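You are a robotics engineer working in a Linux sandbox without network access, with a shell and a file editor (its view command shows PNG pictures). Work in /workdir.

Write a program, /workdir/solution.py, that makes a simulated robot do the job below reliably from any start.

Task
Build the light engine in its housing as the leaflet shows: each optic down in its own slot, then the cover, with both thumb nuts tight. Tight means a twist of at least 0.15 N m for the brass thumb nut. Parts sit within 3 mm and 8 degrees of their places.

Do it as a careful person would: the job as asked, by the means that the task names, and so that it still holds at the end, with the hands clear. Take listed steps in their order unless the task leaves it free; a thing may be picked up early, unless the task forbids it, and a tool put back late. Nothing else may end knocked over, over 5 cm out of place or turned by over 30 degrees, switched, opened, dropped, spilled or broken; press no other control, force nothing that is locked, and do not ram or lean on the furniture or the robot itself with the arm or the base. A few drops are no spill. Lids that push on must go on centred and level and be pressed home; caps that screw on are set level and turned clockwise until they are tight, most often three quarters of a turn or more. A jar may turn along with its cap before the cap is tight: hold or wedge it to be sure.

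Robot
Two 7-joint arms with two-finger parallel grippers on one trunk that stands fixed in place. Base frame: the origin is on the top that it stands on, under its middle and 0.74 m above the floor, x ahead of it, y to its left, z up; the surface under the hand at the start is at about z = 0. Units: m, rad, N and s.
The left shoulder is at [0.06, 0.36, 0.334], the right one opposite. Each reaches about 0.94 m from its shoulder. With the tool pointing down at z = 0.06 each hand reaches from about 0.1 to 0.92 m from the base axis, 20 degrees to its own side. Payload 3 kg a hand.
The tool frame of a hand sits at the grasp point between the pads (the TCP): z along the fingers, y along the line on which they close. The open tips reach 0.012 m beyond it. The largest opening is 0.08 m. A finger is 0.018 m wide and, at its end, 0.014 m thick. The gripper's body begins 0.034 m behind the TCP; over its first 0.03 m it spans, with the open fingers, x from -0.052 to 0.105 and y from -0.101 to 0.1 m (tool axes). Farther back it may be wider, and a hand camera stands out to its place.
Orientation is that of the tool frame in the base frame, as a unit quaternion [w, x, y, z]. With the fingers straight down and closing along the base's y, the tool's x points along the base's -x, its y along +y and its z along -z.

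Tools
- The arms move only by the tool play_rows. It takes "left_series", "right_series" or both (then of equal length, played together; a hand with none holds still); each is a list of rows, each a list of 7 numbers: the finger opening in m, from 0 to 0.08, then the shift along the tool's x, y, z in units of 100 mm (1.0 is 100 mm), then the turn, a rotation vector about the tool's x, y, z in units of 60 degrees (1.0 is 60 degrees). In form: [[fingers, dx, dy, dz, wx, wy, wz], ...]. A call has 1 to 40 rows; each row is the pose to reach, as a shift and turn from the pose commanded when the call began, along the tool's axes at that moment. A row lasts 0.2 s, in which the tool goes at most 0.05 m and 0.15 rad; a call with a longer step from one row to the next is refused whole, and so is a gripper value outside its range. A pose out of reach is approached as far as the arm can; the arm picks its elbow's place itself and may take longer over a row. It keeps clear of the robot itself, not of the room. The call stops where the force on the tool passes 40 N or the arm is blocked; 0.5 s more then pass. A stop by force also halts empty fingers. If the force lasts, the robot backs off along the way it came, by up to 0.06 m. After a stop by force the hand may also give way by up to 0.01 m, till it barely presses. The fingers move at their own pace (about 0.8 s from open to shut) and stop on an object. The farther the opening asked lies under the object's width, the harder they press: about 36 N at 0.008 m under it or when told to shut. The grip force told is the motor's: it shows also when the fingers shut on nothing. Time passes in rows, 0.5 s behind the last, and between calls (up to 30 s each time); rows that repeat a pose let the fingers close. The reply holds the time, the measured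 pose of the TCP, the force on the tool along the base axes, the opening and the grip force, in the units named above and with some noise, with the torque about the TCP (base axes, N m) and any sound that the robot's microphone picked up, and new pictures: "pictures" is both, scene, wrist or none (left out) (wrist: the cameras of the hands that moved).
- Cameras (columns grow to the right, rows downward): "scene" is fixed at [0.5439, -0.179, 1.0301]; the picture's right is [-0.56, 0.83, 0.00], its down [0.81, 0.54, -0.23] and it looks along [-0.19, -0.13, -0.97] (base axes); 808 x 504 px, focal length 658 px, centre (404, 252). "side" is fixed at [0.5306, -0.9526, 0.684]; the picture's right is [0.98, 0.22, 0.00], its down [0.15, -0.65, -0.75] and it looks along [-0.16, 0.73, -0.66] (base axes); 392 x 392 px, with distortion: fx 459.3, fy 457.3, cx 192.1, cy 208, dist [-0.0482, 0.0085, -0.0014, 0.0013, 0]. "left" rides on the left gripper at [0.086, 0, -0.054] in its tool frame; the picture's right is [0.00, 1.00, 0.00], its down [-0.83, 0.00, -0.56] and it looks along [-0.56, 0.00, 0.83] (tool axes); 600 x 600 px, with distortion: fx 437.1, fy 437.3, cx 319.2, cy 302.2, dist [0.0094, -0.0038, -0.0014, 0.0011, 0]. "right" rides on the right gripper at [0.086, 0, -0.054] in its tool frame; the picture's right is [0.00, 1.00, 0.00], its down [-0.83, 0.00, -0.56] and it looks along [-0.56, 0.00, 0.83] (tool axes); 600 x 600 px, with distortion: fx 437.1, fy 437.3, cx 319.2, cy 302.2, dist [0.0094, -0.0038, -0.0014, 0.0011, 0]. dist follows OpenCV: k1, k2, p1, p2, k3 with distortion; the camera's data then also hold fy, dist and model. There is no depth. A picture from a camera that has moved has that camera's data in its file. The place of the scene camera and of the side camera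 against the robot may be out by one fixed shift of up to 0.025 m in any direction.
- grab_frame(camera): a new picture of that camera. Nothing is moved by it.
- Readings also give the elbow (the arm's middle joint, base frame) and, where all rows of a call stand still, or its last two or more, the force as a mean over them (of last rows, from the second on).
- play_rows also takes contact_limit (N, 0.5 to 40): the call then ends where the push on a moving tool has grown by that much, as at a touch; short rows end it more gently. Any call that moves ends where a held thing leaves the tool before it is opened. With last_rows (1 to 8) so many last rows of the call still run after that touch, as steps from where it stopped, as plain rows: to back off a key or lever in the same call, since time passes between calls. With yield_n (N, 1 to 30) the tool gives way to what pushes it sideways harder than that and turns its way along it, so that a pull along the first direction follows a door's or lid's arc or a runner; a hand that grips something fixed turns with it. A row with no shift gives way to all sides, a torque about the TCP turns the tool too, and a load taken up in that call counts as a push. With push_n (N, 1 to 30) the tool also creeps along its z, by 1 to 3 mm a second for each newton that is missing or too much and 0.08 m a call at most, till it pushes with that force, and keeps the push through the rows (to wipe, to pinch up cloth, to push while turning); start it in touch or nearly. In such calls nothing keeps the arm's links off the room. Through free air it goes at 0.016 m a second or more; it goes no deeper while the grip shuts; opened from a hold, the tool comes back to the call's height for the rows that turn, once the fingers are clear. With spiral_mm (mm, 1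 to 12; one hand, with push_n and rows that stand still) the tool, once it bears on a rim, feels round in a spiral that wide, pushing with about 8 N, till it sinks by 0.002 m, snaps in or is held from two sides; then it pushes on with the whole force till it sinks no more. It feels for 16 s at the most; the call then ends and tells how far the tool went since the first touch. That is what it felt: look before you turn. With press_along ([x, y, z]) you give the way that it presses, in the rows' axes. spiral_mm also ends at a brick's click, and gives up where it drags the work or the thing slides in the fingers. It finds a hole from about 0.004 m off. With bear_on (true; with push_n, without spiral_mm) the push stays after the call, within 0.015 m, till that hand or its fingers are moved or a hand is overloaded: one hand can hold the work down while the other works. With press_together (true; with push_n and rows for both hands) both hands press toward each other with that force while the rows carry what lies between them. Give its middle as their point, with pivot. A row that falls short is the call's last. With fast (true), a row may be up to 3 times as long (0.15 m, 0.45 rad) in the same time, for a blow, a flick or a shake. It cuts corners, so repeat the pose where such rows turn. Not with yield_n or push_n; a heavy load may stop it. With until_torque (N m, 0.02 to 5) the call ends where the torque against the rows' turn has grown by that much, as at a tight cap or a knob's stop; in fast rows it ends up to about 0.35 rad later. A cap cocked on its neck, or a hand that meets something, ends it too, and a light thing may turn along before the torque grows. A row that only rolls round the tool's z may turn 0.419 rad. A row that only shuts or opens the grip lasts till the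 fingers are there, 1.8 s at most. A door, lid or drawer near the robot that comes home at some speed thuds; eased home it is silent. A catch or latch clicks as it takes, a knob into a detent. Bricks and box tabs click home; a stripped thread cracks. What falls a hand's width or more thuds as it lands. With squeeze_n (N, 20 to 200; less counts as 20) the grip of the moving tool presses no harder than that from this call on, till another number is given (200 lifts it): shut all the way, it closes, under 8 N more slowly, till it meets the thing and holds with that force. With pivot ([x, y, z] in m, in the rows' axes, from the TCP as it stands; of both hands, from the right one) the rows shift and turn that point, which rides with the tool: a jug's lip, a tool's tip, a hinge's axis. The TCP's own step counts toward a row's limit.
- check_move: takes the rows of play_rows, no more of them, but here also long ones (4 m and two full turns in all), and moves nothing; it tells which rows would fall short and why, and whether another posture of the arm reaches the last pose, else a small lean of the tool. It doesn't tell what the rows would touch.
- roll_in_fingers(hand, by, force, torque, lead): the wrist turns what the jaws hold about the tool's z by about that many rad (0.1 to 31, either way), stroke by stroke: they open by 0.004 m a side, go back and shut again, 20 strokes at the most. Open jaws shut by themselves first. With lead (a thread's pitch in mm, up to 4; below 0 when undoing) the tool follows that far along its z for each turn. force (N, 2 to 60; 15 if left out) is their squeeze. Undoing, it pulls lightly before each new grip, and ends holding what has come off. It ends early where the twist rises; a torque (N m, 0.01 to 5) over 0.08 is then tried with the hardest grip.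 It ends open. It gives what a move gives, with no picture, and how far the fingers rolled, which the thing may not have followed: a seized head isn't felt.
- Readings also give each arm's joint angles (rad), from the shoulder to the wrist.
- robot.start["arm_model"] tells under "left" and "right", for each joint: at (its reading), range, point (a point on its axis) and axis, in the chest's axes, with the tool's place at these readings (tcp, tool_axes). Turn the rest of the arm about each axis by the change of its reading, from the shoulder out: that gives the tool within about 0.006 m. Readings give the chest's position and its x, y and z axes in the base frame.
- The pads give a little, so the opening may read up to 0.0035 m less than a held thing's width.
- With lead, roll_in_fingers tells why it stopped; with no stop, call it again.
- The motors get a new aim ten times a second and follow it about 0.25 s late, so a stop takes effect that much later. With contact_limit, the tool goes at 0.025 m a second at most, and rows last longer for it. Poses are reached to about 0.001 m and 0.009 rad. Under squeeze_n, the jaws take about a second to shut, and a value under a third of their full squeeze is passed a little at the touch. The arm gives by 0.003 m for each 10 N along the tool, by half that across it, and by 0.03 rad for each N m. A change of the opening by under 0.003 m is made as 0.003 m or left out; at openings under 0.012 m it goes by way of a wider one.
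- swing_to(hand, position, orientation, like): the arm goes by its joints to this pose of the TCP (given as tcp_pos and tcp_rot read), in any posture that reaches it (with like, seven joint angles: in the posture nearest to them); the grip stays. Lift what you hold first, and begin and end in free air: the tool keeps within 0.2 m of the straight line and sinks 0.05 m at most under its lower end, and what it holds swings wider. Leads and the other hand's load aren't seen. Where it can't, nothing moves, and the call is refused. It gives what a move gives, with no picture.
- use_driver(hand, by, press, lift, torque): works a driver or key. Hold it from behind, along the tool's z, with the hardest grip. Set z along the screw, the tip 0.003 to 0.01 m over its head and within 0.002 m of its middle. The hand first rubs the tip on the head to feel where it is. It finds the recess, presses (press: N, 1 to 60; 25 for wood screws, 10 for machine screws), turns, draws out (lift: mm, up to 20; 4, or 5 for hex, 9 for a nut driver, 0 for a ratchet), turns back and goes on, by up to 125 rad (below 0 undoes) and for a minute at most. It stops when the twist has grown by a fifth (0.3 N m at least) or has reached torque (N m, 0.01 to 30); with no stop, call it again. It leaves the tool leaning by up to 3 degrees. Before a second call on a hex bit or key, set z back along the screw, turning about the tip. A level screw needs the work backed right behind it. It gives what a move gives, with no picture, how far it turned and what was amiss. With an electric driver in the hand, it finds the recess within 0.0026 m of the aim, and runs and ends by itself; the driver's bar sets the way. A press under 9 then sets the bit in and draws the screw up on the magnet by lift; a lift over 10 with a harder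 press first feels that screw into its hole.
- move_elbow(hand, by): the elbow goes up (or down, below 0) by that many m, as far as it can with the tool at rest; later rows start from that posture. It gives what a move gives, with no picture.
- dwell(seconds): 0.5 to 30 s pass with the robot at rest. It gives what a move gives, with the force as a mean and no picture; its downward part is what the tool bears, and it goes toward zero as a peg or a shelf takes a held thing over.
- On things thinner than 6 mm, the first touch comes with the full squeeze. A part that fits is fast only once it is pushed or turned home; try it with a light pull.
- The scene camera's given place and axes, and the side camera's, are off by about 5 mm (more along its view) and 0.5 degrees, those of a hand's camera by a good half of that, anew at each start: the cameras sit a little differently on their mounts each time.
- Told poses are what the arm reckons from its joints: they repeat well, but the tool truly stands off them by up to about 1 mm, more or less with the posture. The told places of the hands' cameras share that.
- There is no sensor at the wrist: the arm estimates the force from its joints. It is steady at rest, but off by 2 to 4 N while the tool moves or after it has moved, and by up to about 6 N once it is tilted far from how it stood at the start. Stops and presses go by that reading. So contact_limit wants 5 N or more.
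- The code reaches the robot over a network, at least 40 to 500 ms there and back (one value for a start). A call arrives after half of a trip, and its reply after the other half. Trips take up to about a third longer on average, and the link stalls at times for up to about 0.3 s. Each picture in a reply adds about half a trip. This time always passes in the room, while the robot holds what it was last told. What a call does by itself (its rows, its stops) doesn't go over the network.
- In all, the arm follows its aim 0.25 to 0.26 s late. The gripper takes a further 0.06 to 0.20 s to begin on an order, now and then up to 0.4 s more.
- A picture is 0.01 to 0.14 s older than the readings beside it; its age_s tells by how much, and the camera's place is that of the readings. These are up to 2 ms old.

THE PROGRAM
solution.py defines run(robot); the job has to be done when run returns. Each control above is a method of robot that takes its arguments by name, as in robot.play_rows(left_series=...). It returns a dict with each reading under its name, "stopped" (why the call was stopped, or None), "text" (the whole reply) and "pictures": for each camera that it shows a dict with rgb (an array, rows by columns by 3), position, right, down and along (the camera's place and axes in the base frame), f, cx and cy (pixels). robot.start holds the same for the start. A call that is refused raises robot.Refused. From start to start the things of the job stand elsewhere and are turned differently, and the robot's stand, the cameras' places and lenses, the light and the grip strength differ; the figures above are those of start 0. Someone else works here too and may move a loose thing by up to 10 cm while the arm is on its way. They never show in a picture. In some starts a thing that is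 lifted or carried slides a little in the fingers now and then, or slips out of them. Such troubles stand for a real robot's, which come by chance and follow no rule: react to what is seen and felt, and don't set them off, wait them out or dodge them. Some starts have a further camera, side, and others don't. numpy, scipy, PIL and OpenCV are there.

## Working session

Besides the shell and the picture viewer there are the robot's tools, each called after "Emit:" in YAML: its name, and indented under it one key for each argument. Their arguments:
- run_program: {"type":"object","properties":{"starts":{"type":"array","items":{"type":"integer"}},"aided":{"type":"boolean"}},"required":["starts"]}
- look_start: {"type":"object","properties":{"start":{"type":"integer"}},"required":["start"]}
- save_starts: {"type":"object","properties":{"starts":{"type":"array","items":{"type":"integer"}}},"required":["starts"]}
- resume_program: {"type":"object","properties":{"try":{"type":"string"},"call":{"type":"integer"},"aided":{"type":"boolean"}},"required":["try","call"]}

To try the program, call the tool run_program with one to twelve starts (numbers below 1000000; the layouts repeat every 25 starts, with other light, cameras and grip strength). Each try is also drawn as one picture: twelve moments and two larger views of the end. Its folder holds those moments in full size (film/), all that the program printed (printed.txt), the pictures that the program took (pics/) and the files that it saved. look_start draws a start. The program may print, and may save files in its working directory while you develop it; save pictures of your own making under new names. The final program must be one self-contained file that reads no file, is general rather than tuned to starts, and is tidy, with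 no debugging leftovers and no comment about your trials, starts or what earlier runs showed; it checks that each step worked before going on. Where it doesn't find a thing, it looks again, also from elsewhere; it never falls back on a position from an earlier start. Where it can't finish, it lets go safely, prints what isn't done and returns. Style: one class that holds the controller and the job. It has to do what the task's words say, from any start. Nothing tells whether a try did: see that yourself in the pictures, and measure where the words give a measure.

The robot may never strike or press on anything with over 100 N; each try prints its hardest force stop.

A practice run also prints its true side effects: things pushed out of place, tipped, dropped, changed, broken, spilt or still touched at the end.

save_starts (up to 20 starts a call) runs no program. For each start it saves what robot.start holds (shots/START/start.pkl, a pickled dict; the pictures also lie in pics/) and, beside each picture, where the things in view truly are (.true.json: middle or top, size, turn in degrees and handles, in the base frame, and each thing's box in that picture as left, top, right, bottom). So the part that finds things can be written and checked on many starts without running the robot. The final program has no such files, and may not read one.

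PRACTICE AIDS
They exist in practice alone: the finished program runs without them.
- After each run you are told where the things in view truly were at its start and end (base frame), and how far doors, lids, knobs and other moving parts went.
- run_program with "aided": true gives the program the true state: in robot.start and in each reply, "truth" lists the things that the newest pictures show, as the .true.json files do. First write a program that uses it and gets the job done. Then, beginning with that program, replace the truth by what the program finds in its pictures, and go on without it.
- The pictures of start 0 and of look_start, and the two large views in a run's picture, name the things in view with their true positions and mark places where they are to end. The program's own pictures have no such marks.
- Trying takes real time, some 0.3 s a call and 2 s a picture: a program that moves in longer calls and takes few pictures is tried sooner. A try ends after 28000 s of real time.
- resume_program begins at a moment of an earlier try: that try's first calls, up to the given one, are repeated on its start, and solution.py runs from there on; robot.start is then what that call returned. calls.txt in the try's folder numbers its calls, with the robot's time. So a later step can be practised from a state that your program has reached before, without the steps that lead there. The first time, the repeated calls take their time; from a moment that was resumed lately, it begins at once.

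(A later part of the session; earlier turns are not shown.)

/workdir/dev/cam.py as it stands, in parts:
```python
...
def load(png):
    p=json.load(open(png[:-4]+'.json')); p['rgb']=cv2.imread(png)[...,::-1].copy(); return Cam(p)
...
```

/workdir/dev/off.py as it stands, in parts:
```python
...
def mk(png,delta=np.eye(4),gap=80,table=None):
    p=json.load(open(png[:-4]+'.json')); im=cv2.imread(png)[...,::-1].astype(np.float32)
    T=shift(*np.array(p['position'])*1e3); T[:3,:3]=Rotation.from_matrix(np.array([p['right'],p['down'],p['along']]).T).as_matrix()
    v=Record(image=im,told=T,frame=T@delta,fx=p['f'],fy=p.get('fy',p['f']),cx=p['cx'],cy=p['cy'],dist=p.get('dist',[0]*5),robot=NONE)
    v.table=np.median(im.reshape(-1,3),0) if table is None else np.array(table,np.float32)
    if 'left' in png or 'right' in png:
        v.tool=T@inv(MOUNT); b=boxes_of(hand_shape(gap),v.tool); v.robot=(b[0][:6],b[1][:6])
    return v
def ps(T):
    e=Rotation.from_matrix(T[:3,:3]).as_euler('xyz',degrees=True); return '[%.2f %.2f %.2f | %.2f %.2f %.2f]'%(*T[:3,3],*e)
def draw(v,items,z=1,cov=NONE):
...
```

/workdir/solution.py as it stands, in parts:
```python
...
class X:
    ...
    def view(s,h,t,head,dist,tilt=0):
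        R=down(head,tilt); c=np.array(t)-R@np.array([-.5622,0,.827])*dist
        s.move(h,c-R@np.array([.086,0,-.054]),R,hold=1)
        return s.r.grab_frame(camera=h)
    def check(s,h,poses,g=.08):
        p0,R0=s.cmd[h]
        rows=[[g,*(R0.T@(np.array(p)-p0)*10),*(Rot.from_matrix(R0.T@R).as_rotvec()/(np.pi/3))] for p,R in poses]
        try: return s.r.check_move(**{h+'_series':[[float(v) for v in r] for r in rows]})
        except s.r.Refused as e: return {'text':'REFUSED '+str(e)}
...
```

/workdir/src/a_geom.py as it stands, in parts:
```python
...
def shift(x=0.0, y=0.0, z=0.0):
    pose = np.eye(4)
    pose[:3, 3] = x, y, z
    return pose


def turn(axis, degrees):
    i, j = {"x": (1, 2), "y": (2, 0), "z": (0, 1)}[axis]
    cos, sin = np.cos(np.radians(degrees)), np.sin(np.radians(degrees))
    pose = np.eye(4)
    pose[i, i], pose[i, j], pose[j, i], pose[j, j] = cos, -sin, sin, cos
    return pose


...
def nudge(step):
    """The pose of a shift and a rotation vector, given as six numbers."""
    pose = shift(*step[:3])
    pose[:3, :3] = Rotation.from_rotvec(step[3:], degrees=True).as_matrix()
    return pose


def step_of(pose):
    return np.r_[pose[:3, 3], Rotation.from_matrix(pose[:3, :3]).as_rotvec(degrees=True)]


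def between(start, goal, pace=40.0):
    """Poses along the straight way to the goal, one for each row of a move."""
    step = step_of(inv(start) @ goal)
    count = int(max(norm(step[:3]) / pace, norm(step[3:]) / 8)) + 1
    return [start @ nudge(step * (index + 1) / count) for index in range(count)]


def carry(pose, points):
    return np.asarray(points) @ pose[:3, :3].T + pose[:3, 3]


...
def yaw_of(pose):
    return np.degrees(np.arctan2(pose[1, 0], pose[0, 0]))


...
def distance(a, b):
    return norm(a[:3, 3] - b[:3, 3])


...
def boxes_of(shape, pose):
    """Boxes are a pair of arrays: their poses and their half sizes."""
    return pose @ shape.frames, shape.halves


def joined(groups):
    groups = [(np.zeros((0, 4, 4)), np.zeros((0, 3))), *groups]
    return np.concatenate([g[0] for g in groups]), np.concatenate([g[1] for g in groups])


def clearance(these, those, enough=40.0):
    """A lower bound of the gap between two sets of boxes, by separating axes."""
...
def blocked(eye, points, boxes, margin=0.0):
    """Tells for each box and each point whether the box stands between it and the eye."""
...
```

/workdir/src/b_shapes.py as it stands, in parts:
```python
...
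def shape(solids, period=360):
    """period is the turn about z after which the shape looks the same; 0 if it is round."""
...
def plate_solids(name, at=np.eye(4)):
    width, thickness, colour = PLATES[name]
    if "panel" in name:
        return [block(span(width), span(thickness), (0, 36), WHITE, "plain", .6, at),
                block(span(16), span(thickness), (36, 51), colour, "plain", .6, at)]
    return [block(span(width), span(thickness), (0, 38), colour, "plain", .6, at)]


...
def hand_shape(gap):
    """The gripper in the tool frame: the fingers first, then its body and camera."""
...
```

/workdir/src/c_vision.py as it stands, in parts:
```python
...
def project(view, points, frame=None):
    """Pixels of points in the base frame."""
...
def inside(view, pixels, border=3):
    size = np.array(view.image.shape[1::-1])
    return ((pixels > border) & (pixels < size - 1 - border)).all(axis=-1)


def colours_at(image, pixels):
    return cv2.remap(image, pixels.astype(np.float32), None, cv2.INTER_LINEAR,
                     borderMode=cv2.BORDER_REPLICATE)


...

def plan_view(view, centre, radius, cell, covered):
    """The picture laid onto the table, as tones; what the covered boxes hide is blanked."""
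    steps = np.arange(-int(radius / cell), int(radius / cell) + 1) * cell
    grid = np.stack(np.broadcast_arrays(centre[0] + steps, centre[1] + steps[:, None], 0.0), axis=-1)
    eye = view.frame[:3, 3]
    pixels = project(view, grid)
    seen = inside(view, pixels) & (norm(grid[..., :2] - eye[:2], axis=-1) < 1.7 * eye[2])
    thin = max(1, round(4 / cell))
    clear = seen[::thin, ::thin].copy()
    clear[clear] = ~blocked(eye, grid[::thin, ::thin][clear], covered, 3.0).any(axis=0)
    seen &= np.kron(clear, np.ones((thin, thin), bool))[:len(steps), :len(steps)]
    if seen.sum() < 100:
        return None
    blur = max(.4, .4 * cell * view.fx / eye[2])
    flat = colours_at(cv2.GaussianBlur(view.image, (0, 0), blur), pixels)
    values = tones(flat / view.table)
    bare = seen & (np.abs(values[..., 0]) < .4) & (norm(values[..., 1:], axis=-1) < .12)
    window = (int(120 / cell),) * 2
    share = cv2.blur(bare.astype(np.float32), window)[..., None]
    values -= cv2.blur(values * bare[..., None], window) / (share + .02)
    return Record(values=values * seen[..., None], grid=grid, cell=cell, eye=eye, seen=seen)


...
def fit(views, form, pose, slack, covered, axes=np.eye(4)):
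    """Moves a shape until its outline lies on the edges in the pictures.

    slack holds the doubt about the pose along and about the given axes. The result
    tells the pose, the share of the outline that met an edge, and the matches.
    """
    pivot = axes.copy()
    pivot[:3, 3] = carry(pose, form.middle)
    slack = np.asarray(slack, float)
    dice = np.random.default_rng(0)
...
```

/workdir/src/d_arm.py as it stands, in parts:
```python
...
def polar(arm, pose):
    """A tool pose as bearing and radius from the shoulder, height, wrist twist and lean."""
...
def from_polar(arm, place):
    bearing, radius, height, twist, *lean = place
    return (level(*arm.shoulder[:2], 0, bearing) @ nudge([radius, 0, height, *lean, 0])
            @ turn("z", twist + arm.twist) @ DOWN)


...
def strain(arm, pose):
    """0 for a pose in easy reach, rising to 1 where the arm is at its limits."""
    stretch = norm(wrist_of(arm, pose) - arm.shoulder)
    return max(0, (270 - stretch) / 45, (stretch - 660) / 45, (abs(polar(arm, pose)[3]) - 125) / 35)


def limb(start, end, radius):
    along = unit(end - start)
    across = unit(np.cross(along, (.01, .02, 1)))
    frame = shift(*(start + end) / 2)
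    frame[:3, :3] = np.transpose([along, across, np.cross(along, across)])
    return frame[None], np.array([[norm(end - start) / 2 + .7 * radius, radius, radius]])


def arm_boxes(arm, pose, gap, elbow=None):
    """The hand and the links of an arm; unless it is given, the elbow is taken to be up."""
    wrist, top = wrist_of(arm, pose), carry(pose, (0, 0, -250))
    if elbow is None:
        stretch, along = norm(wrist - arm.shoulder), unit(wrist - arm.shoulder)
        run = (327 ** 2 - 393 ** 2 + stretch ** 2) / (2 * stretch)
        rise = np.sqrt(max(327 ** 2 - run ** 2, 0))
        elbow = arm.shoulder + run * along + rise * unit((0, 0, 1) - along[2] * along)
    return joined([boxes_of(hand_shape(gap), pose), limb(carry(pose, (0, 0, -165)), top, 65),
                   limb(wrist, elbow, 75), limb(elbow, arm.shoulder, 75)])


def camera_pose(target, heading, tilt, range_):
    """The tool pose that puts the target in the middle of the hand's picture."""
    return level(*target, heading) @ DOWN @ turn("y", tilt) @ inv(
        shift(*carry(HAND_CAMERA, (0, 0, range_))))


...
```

```bash
cd /workdir && cat > src/e_ctrl.py <<'E'
# ---------------------------------------------------------------- controller and job


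class LightEngineBuilder:
    """Keeps a map of the bench, drives the arms through it and does the leaflet's steps."""

    def __init__(self, robot):
        self.robot = robot
        self.arms = [self.new_arm(side) for side in ("left", "right")]
        self.main = self.active = None
        self.housing = self.new_thing("housing", HOUSING)
        self.rack = self.new_thing("rack", RACK)
        self.leaflet = self.new_thing("leaflet", LEAFLET)
        self.parts = [self.new_thing(name, KINDS[name].shape, holder) for name, holder in HOLDERS]
        self.parts += [self.new_thing(name, KINDS[name].shape) for name, _ in STEPS if name not in PLATES]
        self.things = [self.housing, self.leaflet, self.rack, *self.parts]
        self.note(robot.start)

    def new_arm(self, side):
        model = self.robot.start["arm_model"][side]
        return Record(side=side, gap=80.0, load=None, held=None, error=np.eye(4), table=None,
                      calibrated=False,
                      shoulder=1000 * np.add(self.robot.start["chest position"], model["point"][0]),
                      twist=np.degrees(np.mean(model["range"][6])) * np.sign(model["axis"][6][2]))

    @staticmethod
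    def new_thing(name, form, holder=None):
        """pose is None while the thing is not found; place is set once it is built in."""
        return Record(name=name, form=form, holder=holder, pose=None, place=None)

    # -------- the map

    def clutter(self, *ignored):
        ignored = [*ignored, *(arm.load for arm in self.arms)]
        return joined(boxes_of(thing.form, thing.pose) for thing in self.things
                      if thing.pose is not None and not any(thing is other for other in ignored))

    def body(self, moving=None):
        return joined([boxes_of(MAST, np.eye(4)),
                       *(boxes_of(ARM_BASE, shift(*arm.shoulder[:2])) for arm in self.arms),
                       *(arm_boxes(arm, arm.pose, 80, arm.elbow) for arm in self.arms if arm is not moving)])

    def bounds(self):
        return joined([] if self.housing.pose is None else [boxes_of(OUT_OF_BOUNDS, self.housing.pose)])

    def room(self, arm, *ignored):
        """Gives a function that tells the least gap around the arm and its load at a pose."""
        outer = joined([self.clutter(*ignored), self.bounds(), boxes_of(TABLE, np.eye(4))])
        body = self.body(arm)

        def gap_at(pose, gap, load=None, held=None):
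            hand = joined([boxes_of(hand_shape(gap), pose), *([boxes_of(load.form, pose @ held)] if load else [])])
            return min(clearance(joined([hand, link_boxes(arm, pose)]), outer, 15), clearance(hand, body, 15))

        return gap_at

    # -------- moving

    def note(self, reply):
        for arm in self.arms:
            w, *xyz = reply[f"{arm.side}_tcp_rot"]
            arm.pose = shift(*1000 * np.array(reply[f"{arm.side}_tcp_pos"]))
            arm.pose[:3, :3] = Rotation.from_quat([*xyz, w]).as_matrix()
            arm.opening = 1000 * reply[f"{arm.side}_finger_gap"]
            arm.elbow = 1000 * np.array(reply[f"{arm.side}_elbow"])
            arm.force = np.array(reply[f"{arm.side}_wrist_force"])
        return reply

    @staticmethod
    def series(arm, poses):
        steps = [step_of(inv(arm.pose) @ pose) / (100, 100, 100, 60, 60, 60) for pose in poses]
        return {f"{arm.side}_series": [[arm.gap / 1000, *step.tolist()] for step in steps]}

    def play(self, arm, poses, **options):
        """Runs through the poses and comes to rest; tells whether nothing stopped the arm."""
        for first in range(0, len(poses), 20):
            some = poses[first:first + 20]
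            rows = between(arm.pose, some[0]) + some[1:] + some[-1:]
            if len(rows) > 40 or self.note(self.robot.play_rows(**self.series(arm, rows), **options))["stopped"]:
                return False
        return True

    def glide(self, arm, goal, pace=20.0, **options):
        return self.play(arm, between(arm.pose, goal, pace), **options)

    def settle(self, arm, goal):
        for _ in range(3):
            if not self.glide(arm, goal, 10) or distance(arm.pose, goal) < .15:
                break

    def set_gap(self, arm, gap, **options):
        arm.gap = float(np.clip(gap, 0, 80))
        self.play(arm, [arm.pose] * 2, **options)

    def in_reach(self, arm, *legs):
        """Asks the robot whether it can follow these lists of poses."""
        every = sum(map(len, legs)) // (38 - len(legs)) + 1
        poses = [pose for leg in legs for pose in leg[::-every][::-1]]
        try:
            return "fall short" not in self.robot.check_move(**self.series(arm, poses))["text"]
        except self.robot.Refused:
            return False

    @staticmethod
    def route(arm, start, goal, gap_at):
        """The lowest free way that rises, swings round the shoulder and sinks to the goal."""
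        needed = min(10, gap_at(start) - 1, gap_at(goal) - 1)
        ends = np.array([polar(arm, start), polar(arm, goal)])
        for height, radii in product((0, 110, 150, 220, 320, 440), ((300, 900), (300, 330), (480, 600))):
            tops = ends.copy()
            tops[:, 1], tops[:, 2] = np.clip(ends[:, 1], *radii), np.maximum(ends[:, 2], height)
            knots, poses = [ends[0], *tops, ends[1]], []
            for a, b in zip(knots, knots[1:]):
                change = b - a
                length = norm([np.radians(change[0]) * max(a[1], b[1]), *change[1:3]])
                spin = abs(change[0] + change[3]) + norm(change[4:]) + abs(change[0]) * norm(ends[:, 4:]) / 57
                count = 2 * int(np.ceil(max(length / 44, spin / 8)))
                poses += [from_polar(arm, a + change * (index + 1) / count) for index in range(count)]
            if all(strain(arm, pose) < 1.2 and gap_at(pose) >= needed for pose in poses):
                return poses[1::2] or [goal]
        return None

    def way_to(self, arm, goal):
        gap_at = self.room(arm)
        return self.route(arm, arm.pose, goal, lambda pose: gap_at(pose, arm.gap, arm.load, arm.held))

    def travel(self, arm, goal):
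        way = self.way_to(arm, goal)
        return bool(way) and self.in_reach(arm, way) and self.play(arm, way) and distance(arm.pose, goal) < 8

    def park(self, arm):
        """Takes an arm up and as far to its own side as the bounds allow."""
        gap_at = self.room(arm)
        for bearing in np.sign(arm.shoulder[1]) * np.arange(60, -90, -10):
            goal = from_polar(arm, (bearing, 330, 560, -arm.twist, 0, 0))
            if gap_at(goal, 80) >= 15 and (distance(arm.pose, goal) < 8 or self.travel(arm, goal)):
                return

    def take_over(self, arm):
        if self.active is not arm:
            self.active = arm
            self.park(self.other(arm))

    def other(self, arm):
        return self.arms[arm is self.arms[0]]

    # -------- seeing

    def view_of(self, picture, arm=None):
        told = shift(*1000 * np.array(picture["position"]))
        axes = np.transpose([picture["right"], picture["down"], picture["along"]])
        told[:3, :3] = Rotation.from_matrix(axes).as_matrix()
        view = Record(image=np.asarray(picture["rgb"], np.float32), told=told, frame=told,
                      fx=picture["f"], fy=picture.get("fy", picture["f"]), cx=picture["cx"], cy=picture["cy"],
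                      dist=picture.get("dist", [0] * 5), robot=self.body(arm))
        if arm:
            frames, halves = boxes_of(hand_shape(round(arm.opening)), arm.pose)
            view.robot = joined([view.robot, (frames[:FINGER_BOXES], halves[:FINGER_BOXES])])
            view.frame = told @ arm.error
        view.table = table_colour(view, joined([view.robot, self.clutter(), self.bounds()]))
        if arm:
            arm.table = view.table = view.table if arm.table is None else arm.table
        return view

    def look(self, arm):
        return self.view_of(self.robot.grab_frame(camera=arm.side)["pictures"][arm.side], arm)

    def look_at(self, arm, target, range_, tilt=CAMERA_TILT, twist=None):
        """Takes a picture of a point, from as near the wished tilt and twist as is free."""
        twist = polar(arm, arm.pose)[3] if twist is None else twist
        gap_at, choices = self.room(arm), []
        for heading, lean in product(range(0, 360, 30), (0, -17, 17, -34)):
            pose = camera_pose(target, heading, tilt + lean, range_)
            safe = self.leaflet.pose is not None or pose[2, 3] > 290
            if safe and strain(arm, pose) < .8 and gap_at(pose, 80) >= 15:
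                choices.append((abs(polar(arm, pose)[3] - twist) + 4 * abs(lean) + 100 * strain(arm, pose), pose))
        for _, pose in sorted(choices, key=lambda choice: choice[0])[:5]:
            self.take_over(arm)
            if self.travel(arm, pose):
                return self.look(arm)
        return None

    def seek(self, view, thing, centre, radius):
        """Seeks a thing in a picture; if it shows there, the map is updated."""
        form, sweep, rests = thing.form, 360, [np.eye(4)]
        if thing is self.rack:
            form = shape(RACK.solids[:1] + [piece for part in self.parts if part.holder is not None
                                            for piece in plate_solids(part.name, part.holder)])
        elif thing is self.leaflet:
            sweep, rests = 90, [turn("z", yaw_of(self.housing.pose) - 45)]
            centre, radius = carry(self.housing.pose, (-60, 270, 0)), 250
        covered, best = self.clutter(thing, *self.riders(thing)), 0
        for rest in rests:
            for likeness, pose in detect(view, form, centre, radius, joined([covered, view.robot, self.bounds()]), rest, sweep):
                if likeness > .25:
                    found = fit([view], form, pose, (4, 4, 0, 0, 0, 3 if form.period else 0), covered)
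                    log("seek", thing.name, likeness, found.support, found.count, ps(found.pose))  #DEV
                    if found.support > .55 and found.support + likeness > max(best, 1.1):
                        best = found.support + likeness
                        self.put(thing, found.pose)
        return best > 0

    def riders(self, thing):
        return [part for part in self.parts if thing is self.rack and part.holder is not None]

    def put(self, thing, pose):
        thing.pose = pose
        for part in self.riders(thing):
            part.pose = None if pose is None else pose @ part.holder

    def missing(self):
        return [thing for thing in self.things if thing.pose is None and thing.holder is None]

    def search(self, near):
        """Looks over the bench, beginning near a point, until nothing is missing."""
        spots = carry(self.housing.pose, [(x, y, 0) for x in (-600, -340, -80, 180) for y in (-110, 190)])
        for spot in sorted(spots, key=lambda spot: norm(spot - near)):
            if not self.missing():
                return
            view = self.look_at(self.main, spot, 470) or self.look_at(self.other(self.main), spot, 470)
            for thing in self.missing() if view else ():
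                self.seek(view, thing, spot, 300)

    def find_housing(self):
        for arm in self.arms:
            self.travel(arm, from_polar(arm, (polar(arm, arm.pose)[0], 330, 560, -arm.twist, 0, 0)))
        middle = np.array([350.0, 0, 0])
        for camera in ("scene", "side"):
            if camera in self.robot.start["pictures"]:
                view = self.view_of(self.robot.grab_frame(camera=camera)["pictures"][camera])
                if self.seek(view, self.housing, middle, 600):
                    break
        else:
            if not any(self.seek(self.look(arm), self.housing, middle, 600) for arm in self.arms):
                raise RuntimeError("the housing is not to be seen")
        self.main = min(self.arms, key=lambda arm: norm(arm.shoulder - self.housing.pose[:3, 3]))
        middle = carry(self.housing.pose, HOUSING.middle)
        for twist in (None, -60, 60):
            view = self.look_at(self.main, middle, 470, twist=twist)
            if view and self.seek(view, self.housing, middle, 120):
                return
        raise RuntimeError("the housing does not show from nearby")

    def calibrate(self, arm):
        """Finds how the hand's camera sits on its mount, from views all round the housing."""
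        doubt = np.array([3, 3, 4, .3, .3, .3, 30, 30, 1, .1, .1, 3])
        start, errors, matches = self.housing.pose, np.zeros(12), []

        def misses(guess):
            mount, pose = nudge(guess[:6]), start @ nudge(guess[6:])
            return np.concatenate([guess / doubt] + [
                .5 * np.sum((project(m.view, carry(pose, m.points), m.view.told @ mount) - m.pixels) * m.normals, 1)
                for m in matches])

        for twist, tilt, range_ in ((-110, 10, 300), (-110, 0, 180), (-45, 34, 200), (0, 0, 180),
                                    (45, 34, 280), (110, 0, 180), (110, 30, 220)):
            view = self.look_at(arm, carry(start, (-20, 40, FLOOR)), range_, tilt, twist)
            if not view:
                continue
            slack = (1, 1, 1, .3, .3, .3) if len(matches) > 3 else (3, 3, 3, .3, .3, .7)
            found = fit([view], HOUSING, start @ nudge(errors[6:]), slack, self.clutter(self.housing))
            if found.support > .6:
                matches += found.matches
                errors = least_squares(misses, errors).x
                arm.error = nudge(errors[:6])
            log("cal", found.support, found.count, errors, 2 * np.std(misses(errors)))  #DEV
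        arm.calibrated = len(matches) > 3
        return start @ nudge(errors[6:])

    def build(self):
        self.find_housing()
        self.search(carry(self.housing.pose, (-60, 190, 0)))
        self.housing.pose = self.calibrate(self.main)
        for t in self.things:  #DEV
            if t.holder is None: log("MAP", t.name, None if t.pose is None else ps(t.pose))  #DEV


def run(robot):
    LightEngineBuilder(robot).build()
E
python3 - <<'E'
p='/workdir/src/d_arm.py'; s=open(p).read()
s=s.replace('''def arm_boxes(arm, pose, gap, elbow=None):
    """The hand and the links of an arm; unless it is given, the elbow is taken to be up."""''','''def link_boxes(arm, pose, elbow=None):
    """The links of an arm; unless it is given, the elbow is taken to be up."""''')
s=s.replace('''    return joined([boxes_of(hand_shape(gap), pose), limb(carry(pose, (0, 0, -165)), top, 65),
                   limb(wrist, elbow, 75), limb(elbow, arm.shoulder, 75)])
''','''    return joined([limb(carry(pose, (0, 0, -165)), top, 65), limb(wrist, elbow, 75),
                   limb(elbow, arm.shoulder, 75)])


def arm_boxes(arm, pose, gap, elbow):
    return joined([boxes_of(hand_shape(gap), pose), link_boxes(arm, pose, elbow)])
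''')
open(p,'w').write(s)
p='/workdir/src/c_vision.py'; s=open(p).read()
s=s.replace('''def plan_view(''','''def table_colour(view, covered):
    """The commonest colour of the bench in front of the robot."""
    points = np.array(list(product(range(100, 600, 10), range(-450, 450, 10), [0.0])))
    points = points[inside(view, project(view, points))]
    points = points[~blocked(view.frame[:3, 3], points, covered).any(axis=0)]
    colours = colours_at(view.image, project(view, points)[None]) if len(points) > 50 else view.image
    return np.median(colours, axis=(0, 1)) + .1


def plan_view(''')
open(p,'w').write(s)
E
cat > dev/hooks.py <<'E'


# ---- development hooks
import pickle as _pk, time as _tm, traceback as _tb
_REC = []; _N = Record(calls=0, pic=0, t=0.0, t0=_tm.process_time(), checks=0)
_LOG = open("log.txt", "w")
def _f(a):
    if isinstance(a, (float, np.floating)): return "%.2f" % a
    if isinstance(a, np.ndarray): return ps(a) if a.shape == (4, 4) else "[" + " ".join("%.2f" % x for x in a.ravel()) + "]"
    return str(a)
def log(*a):
    _LOG.write("%d %s\n" % (_N.calls, " ".join(map(_f, a)))); _LOG.flush()
def ps(T):
    e = Rotation.from_matrix(T[:3, :3]).as_euler('xyz', degrees=True); return '[%.2f %.2f %.2f | %.2f %.2f %.2f]' % (*T[:3, 3], *e)
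def _slim(v):
    return Record(**{k: x for k, x in vars(v).items() if k != "image"})
_fit0, _detect0, _view0 = fit, detect, LightEngineBuilder.view_of
def _name(form):
    for n, k in KINDS.items():
        if k.shape is form: return n
    return "housing" if form is HOUSING else "leaflet" if form is LEAFLET else "rack"
def fit(views, form, pose, slack, covered, axes=np.eye(4)):
    r = _fit0(views, form, pose, slack, covered, axes)
    _REC.append(Record(op="fit", call=views[-1].call, name=_name(form), views=[_slim(v) for v in views], form=form if _name(form) == "rack" else None, pose=pose, slack=slack, covered=tuple(c.astype(np.float32) for c in covered), axes=axes, out=r.pose, support=r.support, count=r.count))
    return r
def detect(view, form, centre, radius, covered, *a):
    r = _detect0(view, form, centre, radius, covered, *a)
    _REC.append(Record(op="detect", call=view.call, name=_name(form), views=[_slim(view)], form=form if _name(form) == "rack" else None, centre=centre, radius=radius, covered=tuple(c.astype(np.float32) for c in covered), args=a, out=r))
    return r
def _view(self, picture, arm=None):
    v = _view0(self, picture, arm); v.call = _N.calls; v.tool = arm.pose if arm else None
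    return v
LightEngineBuilder.view_of = _view
class _Spy:
    def __init__(s, r): s.r = r; s.start = r.start; s.Refused = r.Refused
    def __getattr__(s, n):
        def call(**k):
            _N.calls += 1
            try: r = getattr(s.r, n)(**k)
            except s.r.Refused as e:
                log("REFUSED", n, str(e)[:200]); raise
            if r.get("stopped"): log("STOP", r["stopped"])
            if n == "check_move" and "short" in r["text"]: log("short", r["text"][r["text"].find("("):][:120])
            if n == "roll_in_fingers": log("roll", k, {a: b for a, b in r.items() if a not in s.start})
            elif n != "check_move" and n != "grab_frame":
                x = {a: b for a, b in r.items() if a not in s.start and "mean" not in a}
                if x: log("extra", x)
            _N.t = r.get("time", _N.t)
            return r
        return call
def run(robot):
    b = LightEngineBuilder(_Spy(robot))
    try: DEV_MAIN(b) if "DEV_MAIN" in globals() else b.build()
    except Exception: log("CRASH", _tb.format_exc()); print(_tb.format_exc()[-600:])
    log("END sim", _N.t, "cpu", _tm.process_time() - _N.t0)
    _pk.dump(_REC, open("rec.pkl", "wb"))
E
cat > build.py <<'E'
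import sys,glob,re
mode=sys.argv[1] if len(sys.argv)>1 else 'dev'
s=''.join(open(f).read() for f in sorted(glob.glob('/workdir/src/[a-z]_*.py')))
if mode=='final': s=''.join(l for l in s.splitlines(True) if '#DEV' not in l)
else:
    s+=open('/workdir/dev/hooks.py').read()
    for f in sys.argv[2:]: s+=open(f).read()
compile(s,'solution.py','exec'); open('/workdir/solution.py','w').write(s); print(len(s.splitlines()),'lines')
E
python3 build.py dev
```

```text
975 lines
```

Emit:
run_program:
  starts: [0]

```text
start 0: the program ran to its end; ended at 60 s after 43 calls; force stops 0; side effects: none; picture: runs/006_start0/film.png
truly, at the start (base frame, m): ultraviolet filter middle [0.593, -0.366, 0.027], turned -55.0 degrees; lens array middle [0.514, -0.421, 0.027], turned -55.0 degrees; lens array middle [0.578, -0.457, 0.027], turned -55.0 degrees; polarising converter middle [0.657, -0.402, 0.027], turned -55.0 degrees; condenser middle [0.499, -0.512, 0.027], turned -55.0 degrees; yellow colour splitter middle [0.552, -0.475, 0.027], turned -55.0 degrees; pink colour splitter middle [0.54, -0.403, 0.027], turned -55.0 degrees; fold mirror middle [0.462, -0.458, 0.027], turned -55.0 degrees; fold mirror middle [0.631, -0.42, 0.027], turned -55.0 degrees; fold mirror middle [0.619, -0.348, 0.027], turned -55.0 degrees; relay lens middle [0.567, -0.384, 0.027], turned -55.0 degrees; blue picture panel middle [0.604, -0.438, 0.034], turned -55.0 degrees; green picture panel middle [0.488, -0.439, 0.034], turned -55.0 degrees; red picture panel middle [0.526, -0.493, 0.034], turned -55.0 degrees; cross prism middle [0.212, -0.432, 0.017], turned -13.0 degrees; flanged objective middle [0.327, -0.057, 0.02], turned 4.0 degrees
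truly, at the end (base frame, m): ultraviolet filter middle [0.593, -0.366, 0.027], turned -55.0 degrees; lens array middle [0.514, -0.421, 0.027], turned -55.0 degrees; lens array middle [0.578, -0.457, 0.027], turned -55.0 degrees; polarising converter middle [0.657, -0.402, 0.027], turned -55.0 degrees; condenser middle [0.499, -0.512, 0.027], turned -55.0 degrees; yellow colour splitter middle [0.552, -0.475, 0.027], turned -55.0 degrees; pink colour splitter middle [0.54, -0.403, 0.027], turned -55.0 degrees; fold mirror middle [0.462, -0.458, 0.027], turned -55.0 degrees; fold mirror middle [0.631, -0.42, 0.027], turned -55.0 degrees; fold mirror middle [0.619, -0.348, 0.027], turned -55.0 degrees; relay lens middle [0.567, -0.384, 0.027], turned -55.0 degrees; blue picture panel middle [0.604, -0.438, 0.034], turned -55.0 degrees; green picture panel middle [0.488, -0.439, 0.034], turned -55.0 degrees; red picture panel middle [0.526, -0.493, 0.034], turned -55.0 degrees; cross prism middle [0.212, -0.432, 0.017], turned -13.0 degrees; flanged objective middle [0.327, -0.057, 0.02], turned 4.0 degrees
```

```bash
cd /workdir; ls runs/006_start0 runs/006_start0/pics | tr '\n' ' '; cat runs/006_start0/log.txt || find runs/006_start0 -name log.txt
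```

```text
runs/006_start0: calls.txt film film.png log.txt pics printed.txt rec.pkl solution.py  runs/006_start0/pics: 000_left.json 000_left.png 000_right.json 000_right.png 000_scene.json 000_scene.png 000_side.json 000_side.png 005_scene.json 005_scene.png 011_right.json 011_right.png 014_right.json 014_right.png 018_right.json 018_right.png 022_right.json 022_right.png 025_right.json 025_right.png 029_right.json 029_right.png 032_right.json 032_right.png 036_right.json 036_right.png 039_right.json 039_right.png 043_right.json 043_right.png 046_right.json 046_right.png 050_right.json 050_right.png 2 extra {"left joints allow a turn about the tool's z of": [4.887, -4.014]}
4 extra {"right joints allow a turn about the tool's z of": [3.84, -5.934]}
5 seek housing 0.79 0.77 220 [381.17 -301.72 0.00 | 0.00 0.00 -44.66]
5 seek housing 0.42 0.40 224 [347.80 -79.25 0.00 | 0.00 0.00 135.83]
5 seek housing 0.36 0.29 214 [262.60 -74.40 0.00 | 0.00 0.00 164.93]
5 seek housing 0.33 0.25 213 [233.81 -126.28 0.00 | 0.00 0.00 -51.27]
7 extra {"left joints allow a turn about the tool's z of": [5.061, -4.014]}
9 extra {"right joints allow a turn about the tool's z of": [3.491, -3.491]}
10 seek housing 0.85 1.00 311 [368.70 -285.97 0.00 | 0.00 0.00 -44.85]
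12 extra {"right joints allow a turn about the tool's z of": [1.571, -4.189]}
13 seek leaflet 0.40 0.40 191 [544.29 -276.04 0.00 | 0.00 0.00 -39.94]
13 seek leaflet 0.40 0.84 172 [606.81 -186.17 0.00 | 0.00 0.00 -39.99]
13 seek leaflet 0.37 0.17 246 [401.41 15.08 0.00 | 0.00 0.00 -79.67]
13 seek leaflet 0.32 0.18 175 [537.50 -6.17 0.00 | 0.00 0.00 -92.75]
13 seek rack 0.27 0.47 144 [592.19 92.42 0.00 | 0.00 0.00 -152.22]
13 seek rack 0.27 0.26 304 [148.60 29.47 0.00 | 0.00 0.00 43.36]
13 seek rack 0.26 0.25 354 [574.55 -330.30 -0.00 | 0.00 0.00 -63.91]
13 seek rack 0.26 0.36 149 [600.41 95.82 0.00 | 0.00 0.00 -138.45]
13 seek objective 0.89 0.62 100 [330.70 -56.54 0.00 | 0.00 0.00 -174.89]
13 seek objective 0.83 0.49 92 [232.95 -22.17 0.00 | 0.00 0.00 130.71]
13 seek objective 0.82 0.47 92 [239.05 -15.01 0.00 | 0.00 0.00 -41.13]
13 seek objective 0.81 0.53 89 [524.51 148.04 0.00 | 0.00 0.00 -112.24]
13 seek cover 0.94 1.00 169 [227.36 -18.06 0.00 | 0.00 0.00 43.53]
13 seek cover 0.94 1.00 169 [227.36 -18.06 0.00 | 0.00 0.00 43.53]
13 seek cover 0.67 0.46 37 [622.48 106.21 0.00 | 0.00 0.00 145.79]
13 seek nut 0.91 0.94 18 [196.95 38.79 0.00 | 0.00 0.00 16.87]
13 seek nut 0.41 0.67 18 [575.87 -393.61 0.00 | 0.00 0.00 5.62]
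13 seek nut 0.28 0.53 19 [458.89 126.19 0.00 | 0.00 0.00 16.87]
13 seek nut 0.28 0.68 19 [459.70 127.25 0.00 | 0.00 0.00 -16.87]
13 seek nut 0.41 0.67 18 [575.87 -393.61 0.00 | 0.00 0.00 5.62]
13 seek nut 0.28 0.53 19 [458.89 126.19 0.00 | 0.00 0.00 16.87]
13 seek nut 0.28 0.68 19 [459.70 127.25 0.00 | 0.00 0.00 -16.87]
15 extra {"right joints allow a turn about the tool's z of": [1.222, -4.712]}
16 seek rack 0.47 0.88 564 [559.14 -430.47 0.00 | 0.00 0.00 -55.02]
18 extra {"right joints allow a turn about the tool's z of": [0.0, -5.585]}
19 seek nut 0.91 1.00 18 [114.33 -204.13 0.00 | 0.00 0.00 -5.62]
19 seek nut 0.25 0.74 19 [509.63 10.34 0.00 | 0.00 0.00 11.25]
21 extra {"right joints allow a turn about the tool's z of": [1.396, -5.236]}
22 seek prism 0.34 1.00 39 [211.17 -433.38 0.00 | 0.00 0.00 75.15]
24 extra {"right joints allow a turn about the tool's z of": [1.047, -5.411]}
25 cal 0.98 490 [-0.01 -0.45 1.81 0.01 -0.02 -0.01 -1.18 0.93 0.12 0.00 0.00 -0.17] 0.25
27 extra {"right joints allow a turn about the tool's z of": [0.349, -5.934]}
28 cal 0.99 596 [0.28 1.24 2.61 -0.01 -0.00 0.00 0.66 1.80 0.06 -0.00 0.01 -0.15] 0.26
30 extra {"right joints allow a turn about the tool's z of": [2.967, -3.491]}
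31 cal 0.99 631 [-1.31 1.35 2.12 0.17 0.18 -0.10 -0.04 1.05 -0.05 0.04 0.06 0.03] 0.26
33 extra {"right joints allow a turn about the tool's z of": [2.618, -2.443]}
34 cal 0.98 666 [-1.63 1.21 1.71 0.14 0.28 -0.20 -0.18 1.17 0.35 0.05 0.00 0.15] 0.31
36 extra {"right joints allow a turn about the tool's z of": [2.793, -3.142]}
37 cal 0.99 526 [-1.60 1.19 1.72 0.13 0.28 -0.21 -0.18 1.17 0.37 0.04 -0.01 0.15] 0.29
39 extra {"right joints allow a turn about the tool's z of": [4.712, -1.571]}
40 cal 0.99 695 [-1.63 1.12 1.80 0.12 0.28 -0.20 -0.18 1.15 0.36 0.05 -0.00 0.15] 0.30
42 extra {"right joints allow a turn about the tool's z of": [2.793, -3.142]}
43 cal 0.99 614 [-1.63 1.08 1.86 0.11 0.29 -0.22 -0.18 1.16 0.31 0.05 -0.00 0.16] 0.29
43 MAP housing [369.39 -285.02 0.31 | 0.05 -0.00 -44.69]
43 MAP leaflet [606.81 -186.17 0.00 | 0.00 0.00 -39.99]
43 MAP rack [559.14 -430.47 0.00 | 0.00 0.00 -55.02]
43 MAP prism [211.17 -433.38 0.00 | 0.00 0.00 75.15]
43 MAP objective [330.70 -56.54 0.00 | 0.00 0.00 -174.89]
43 MAP cover [227.36 -18.06 0.00 | 0.00 0.00 43.53]
43 MAP nut [196.95 38.79 0.00 | 0.00 0.00 16.87]
43 MAP nut [114.33 -204.13 0.00 | 0.00 0.00 -5.62]
43 END sim 59.50 cpu 13.70
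```

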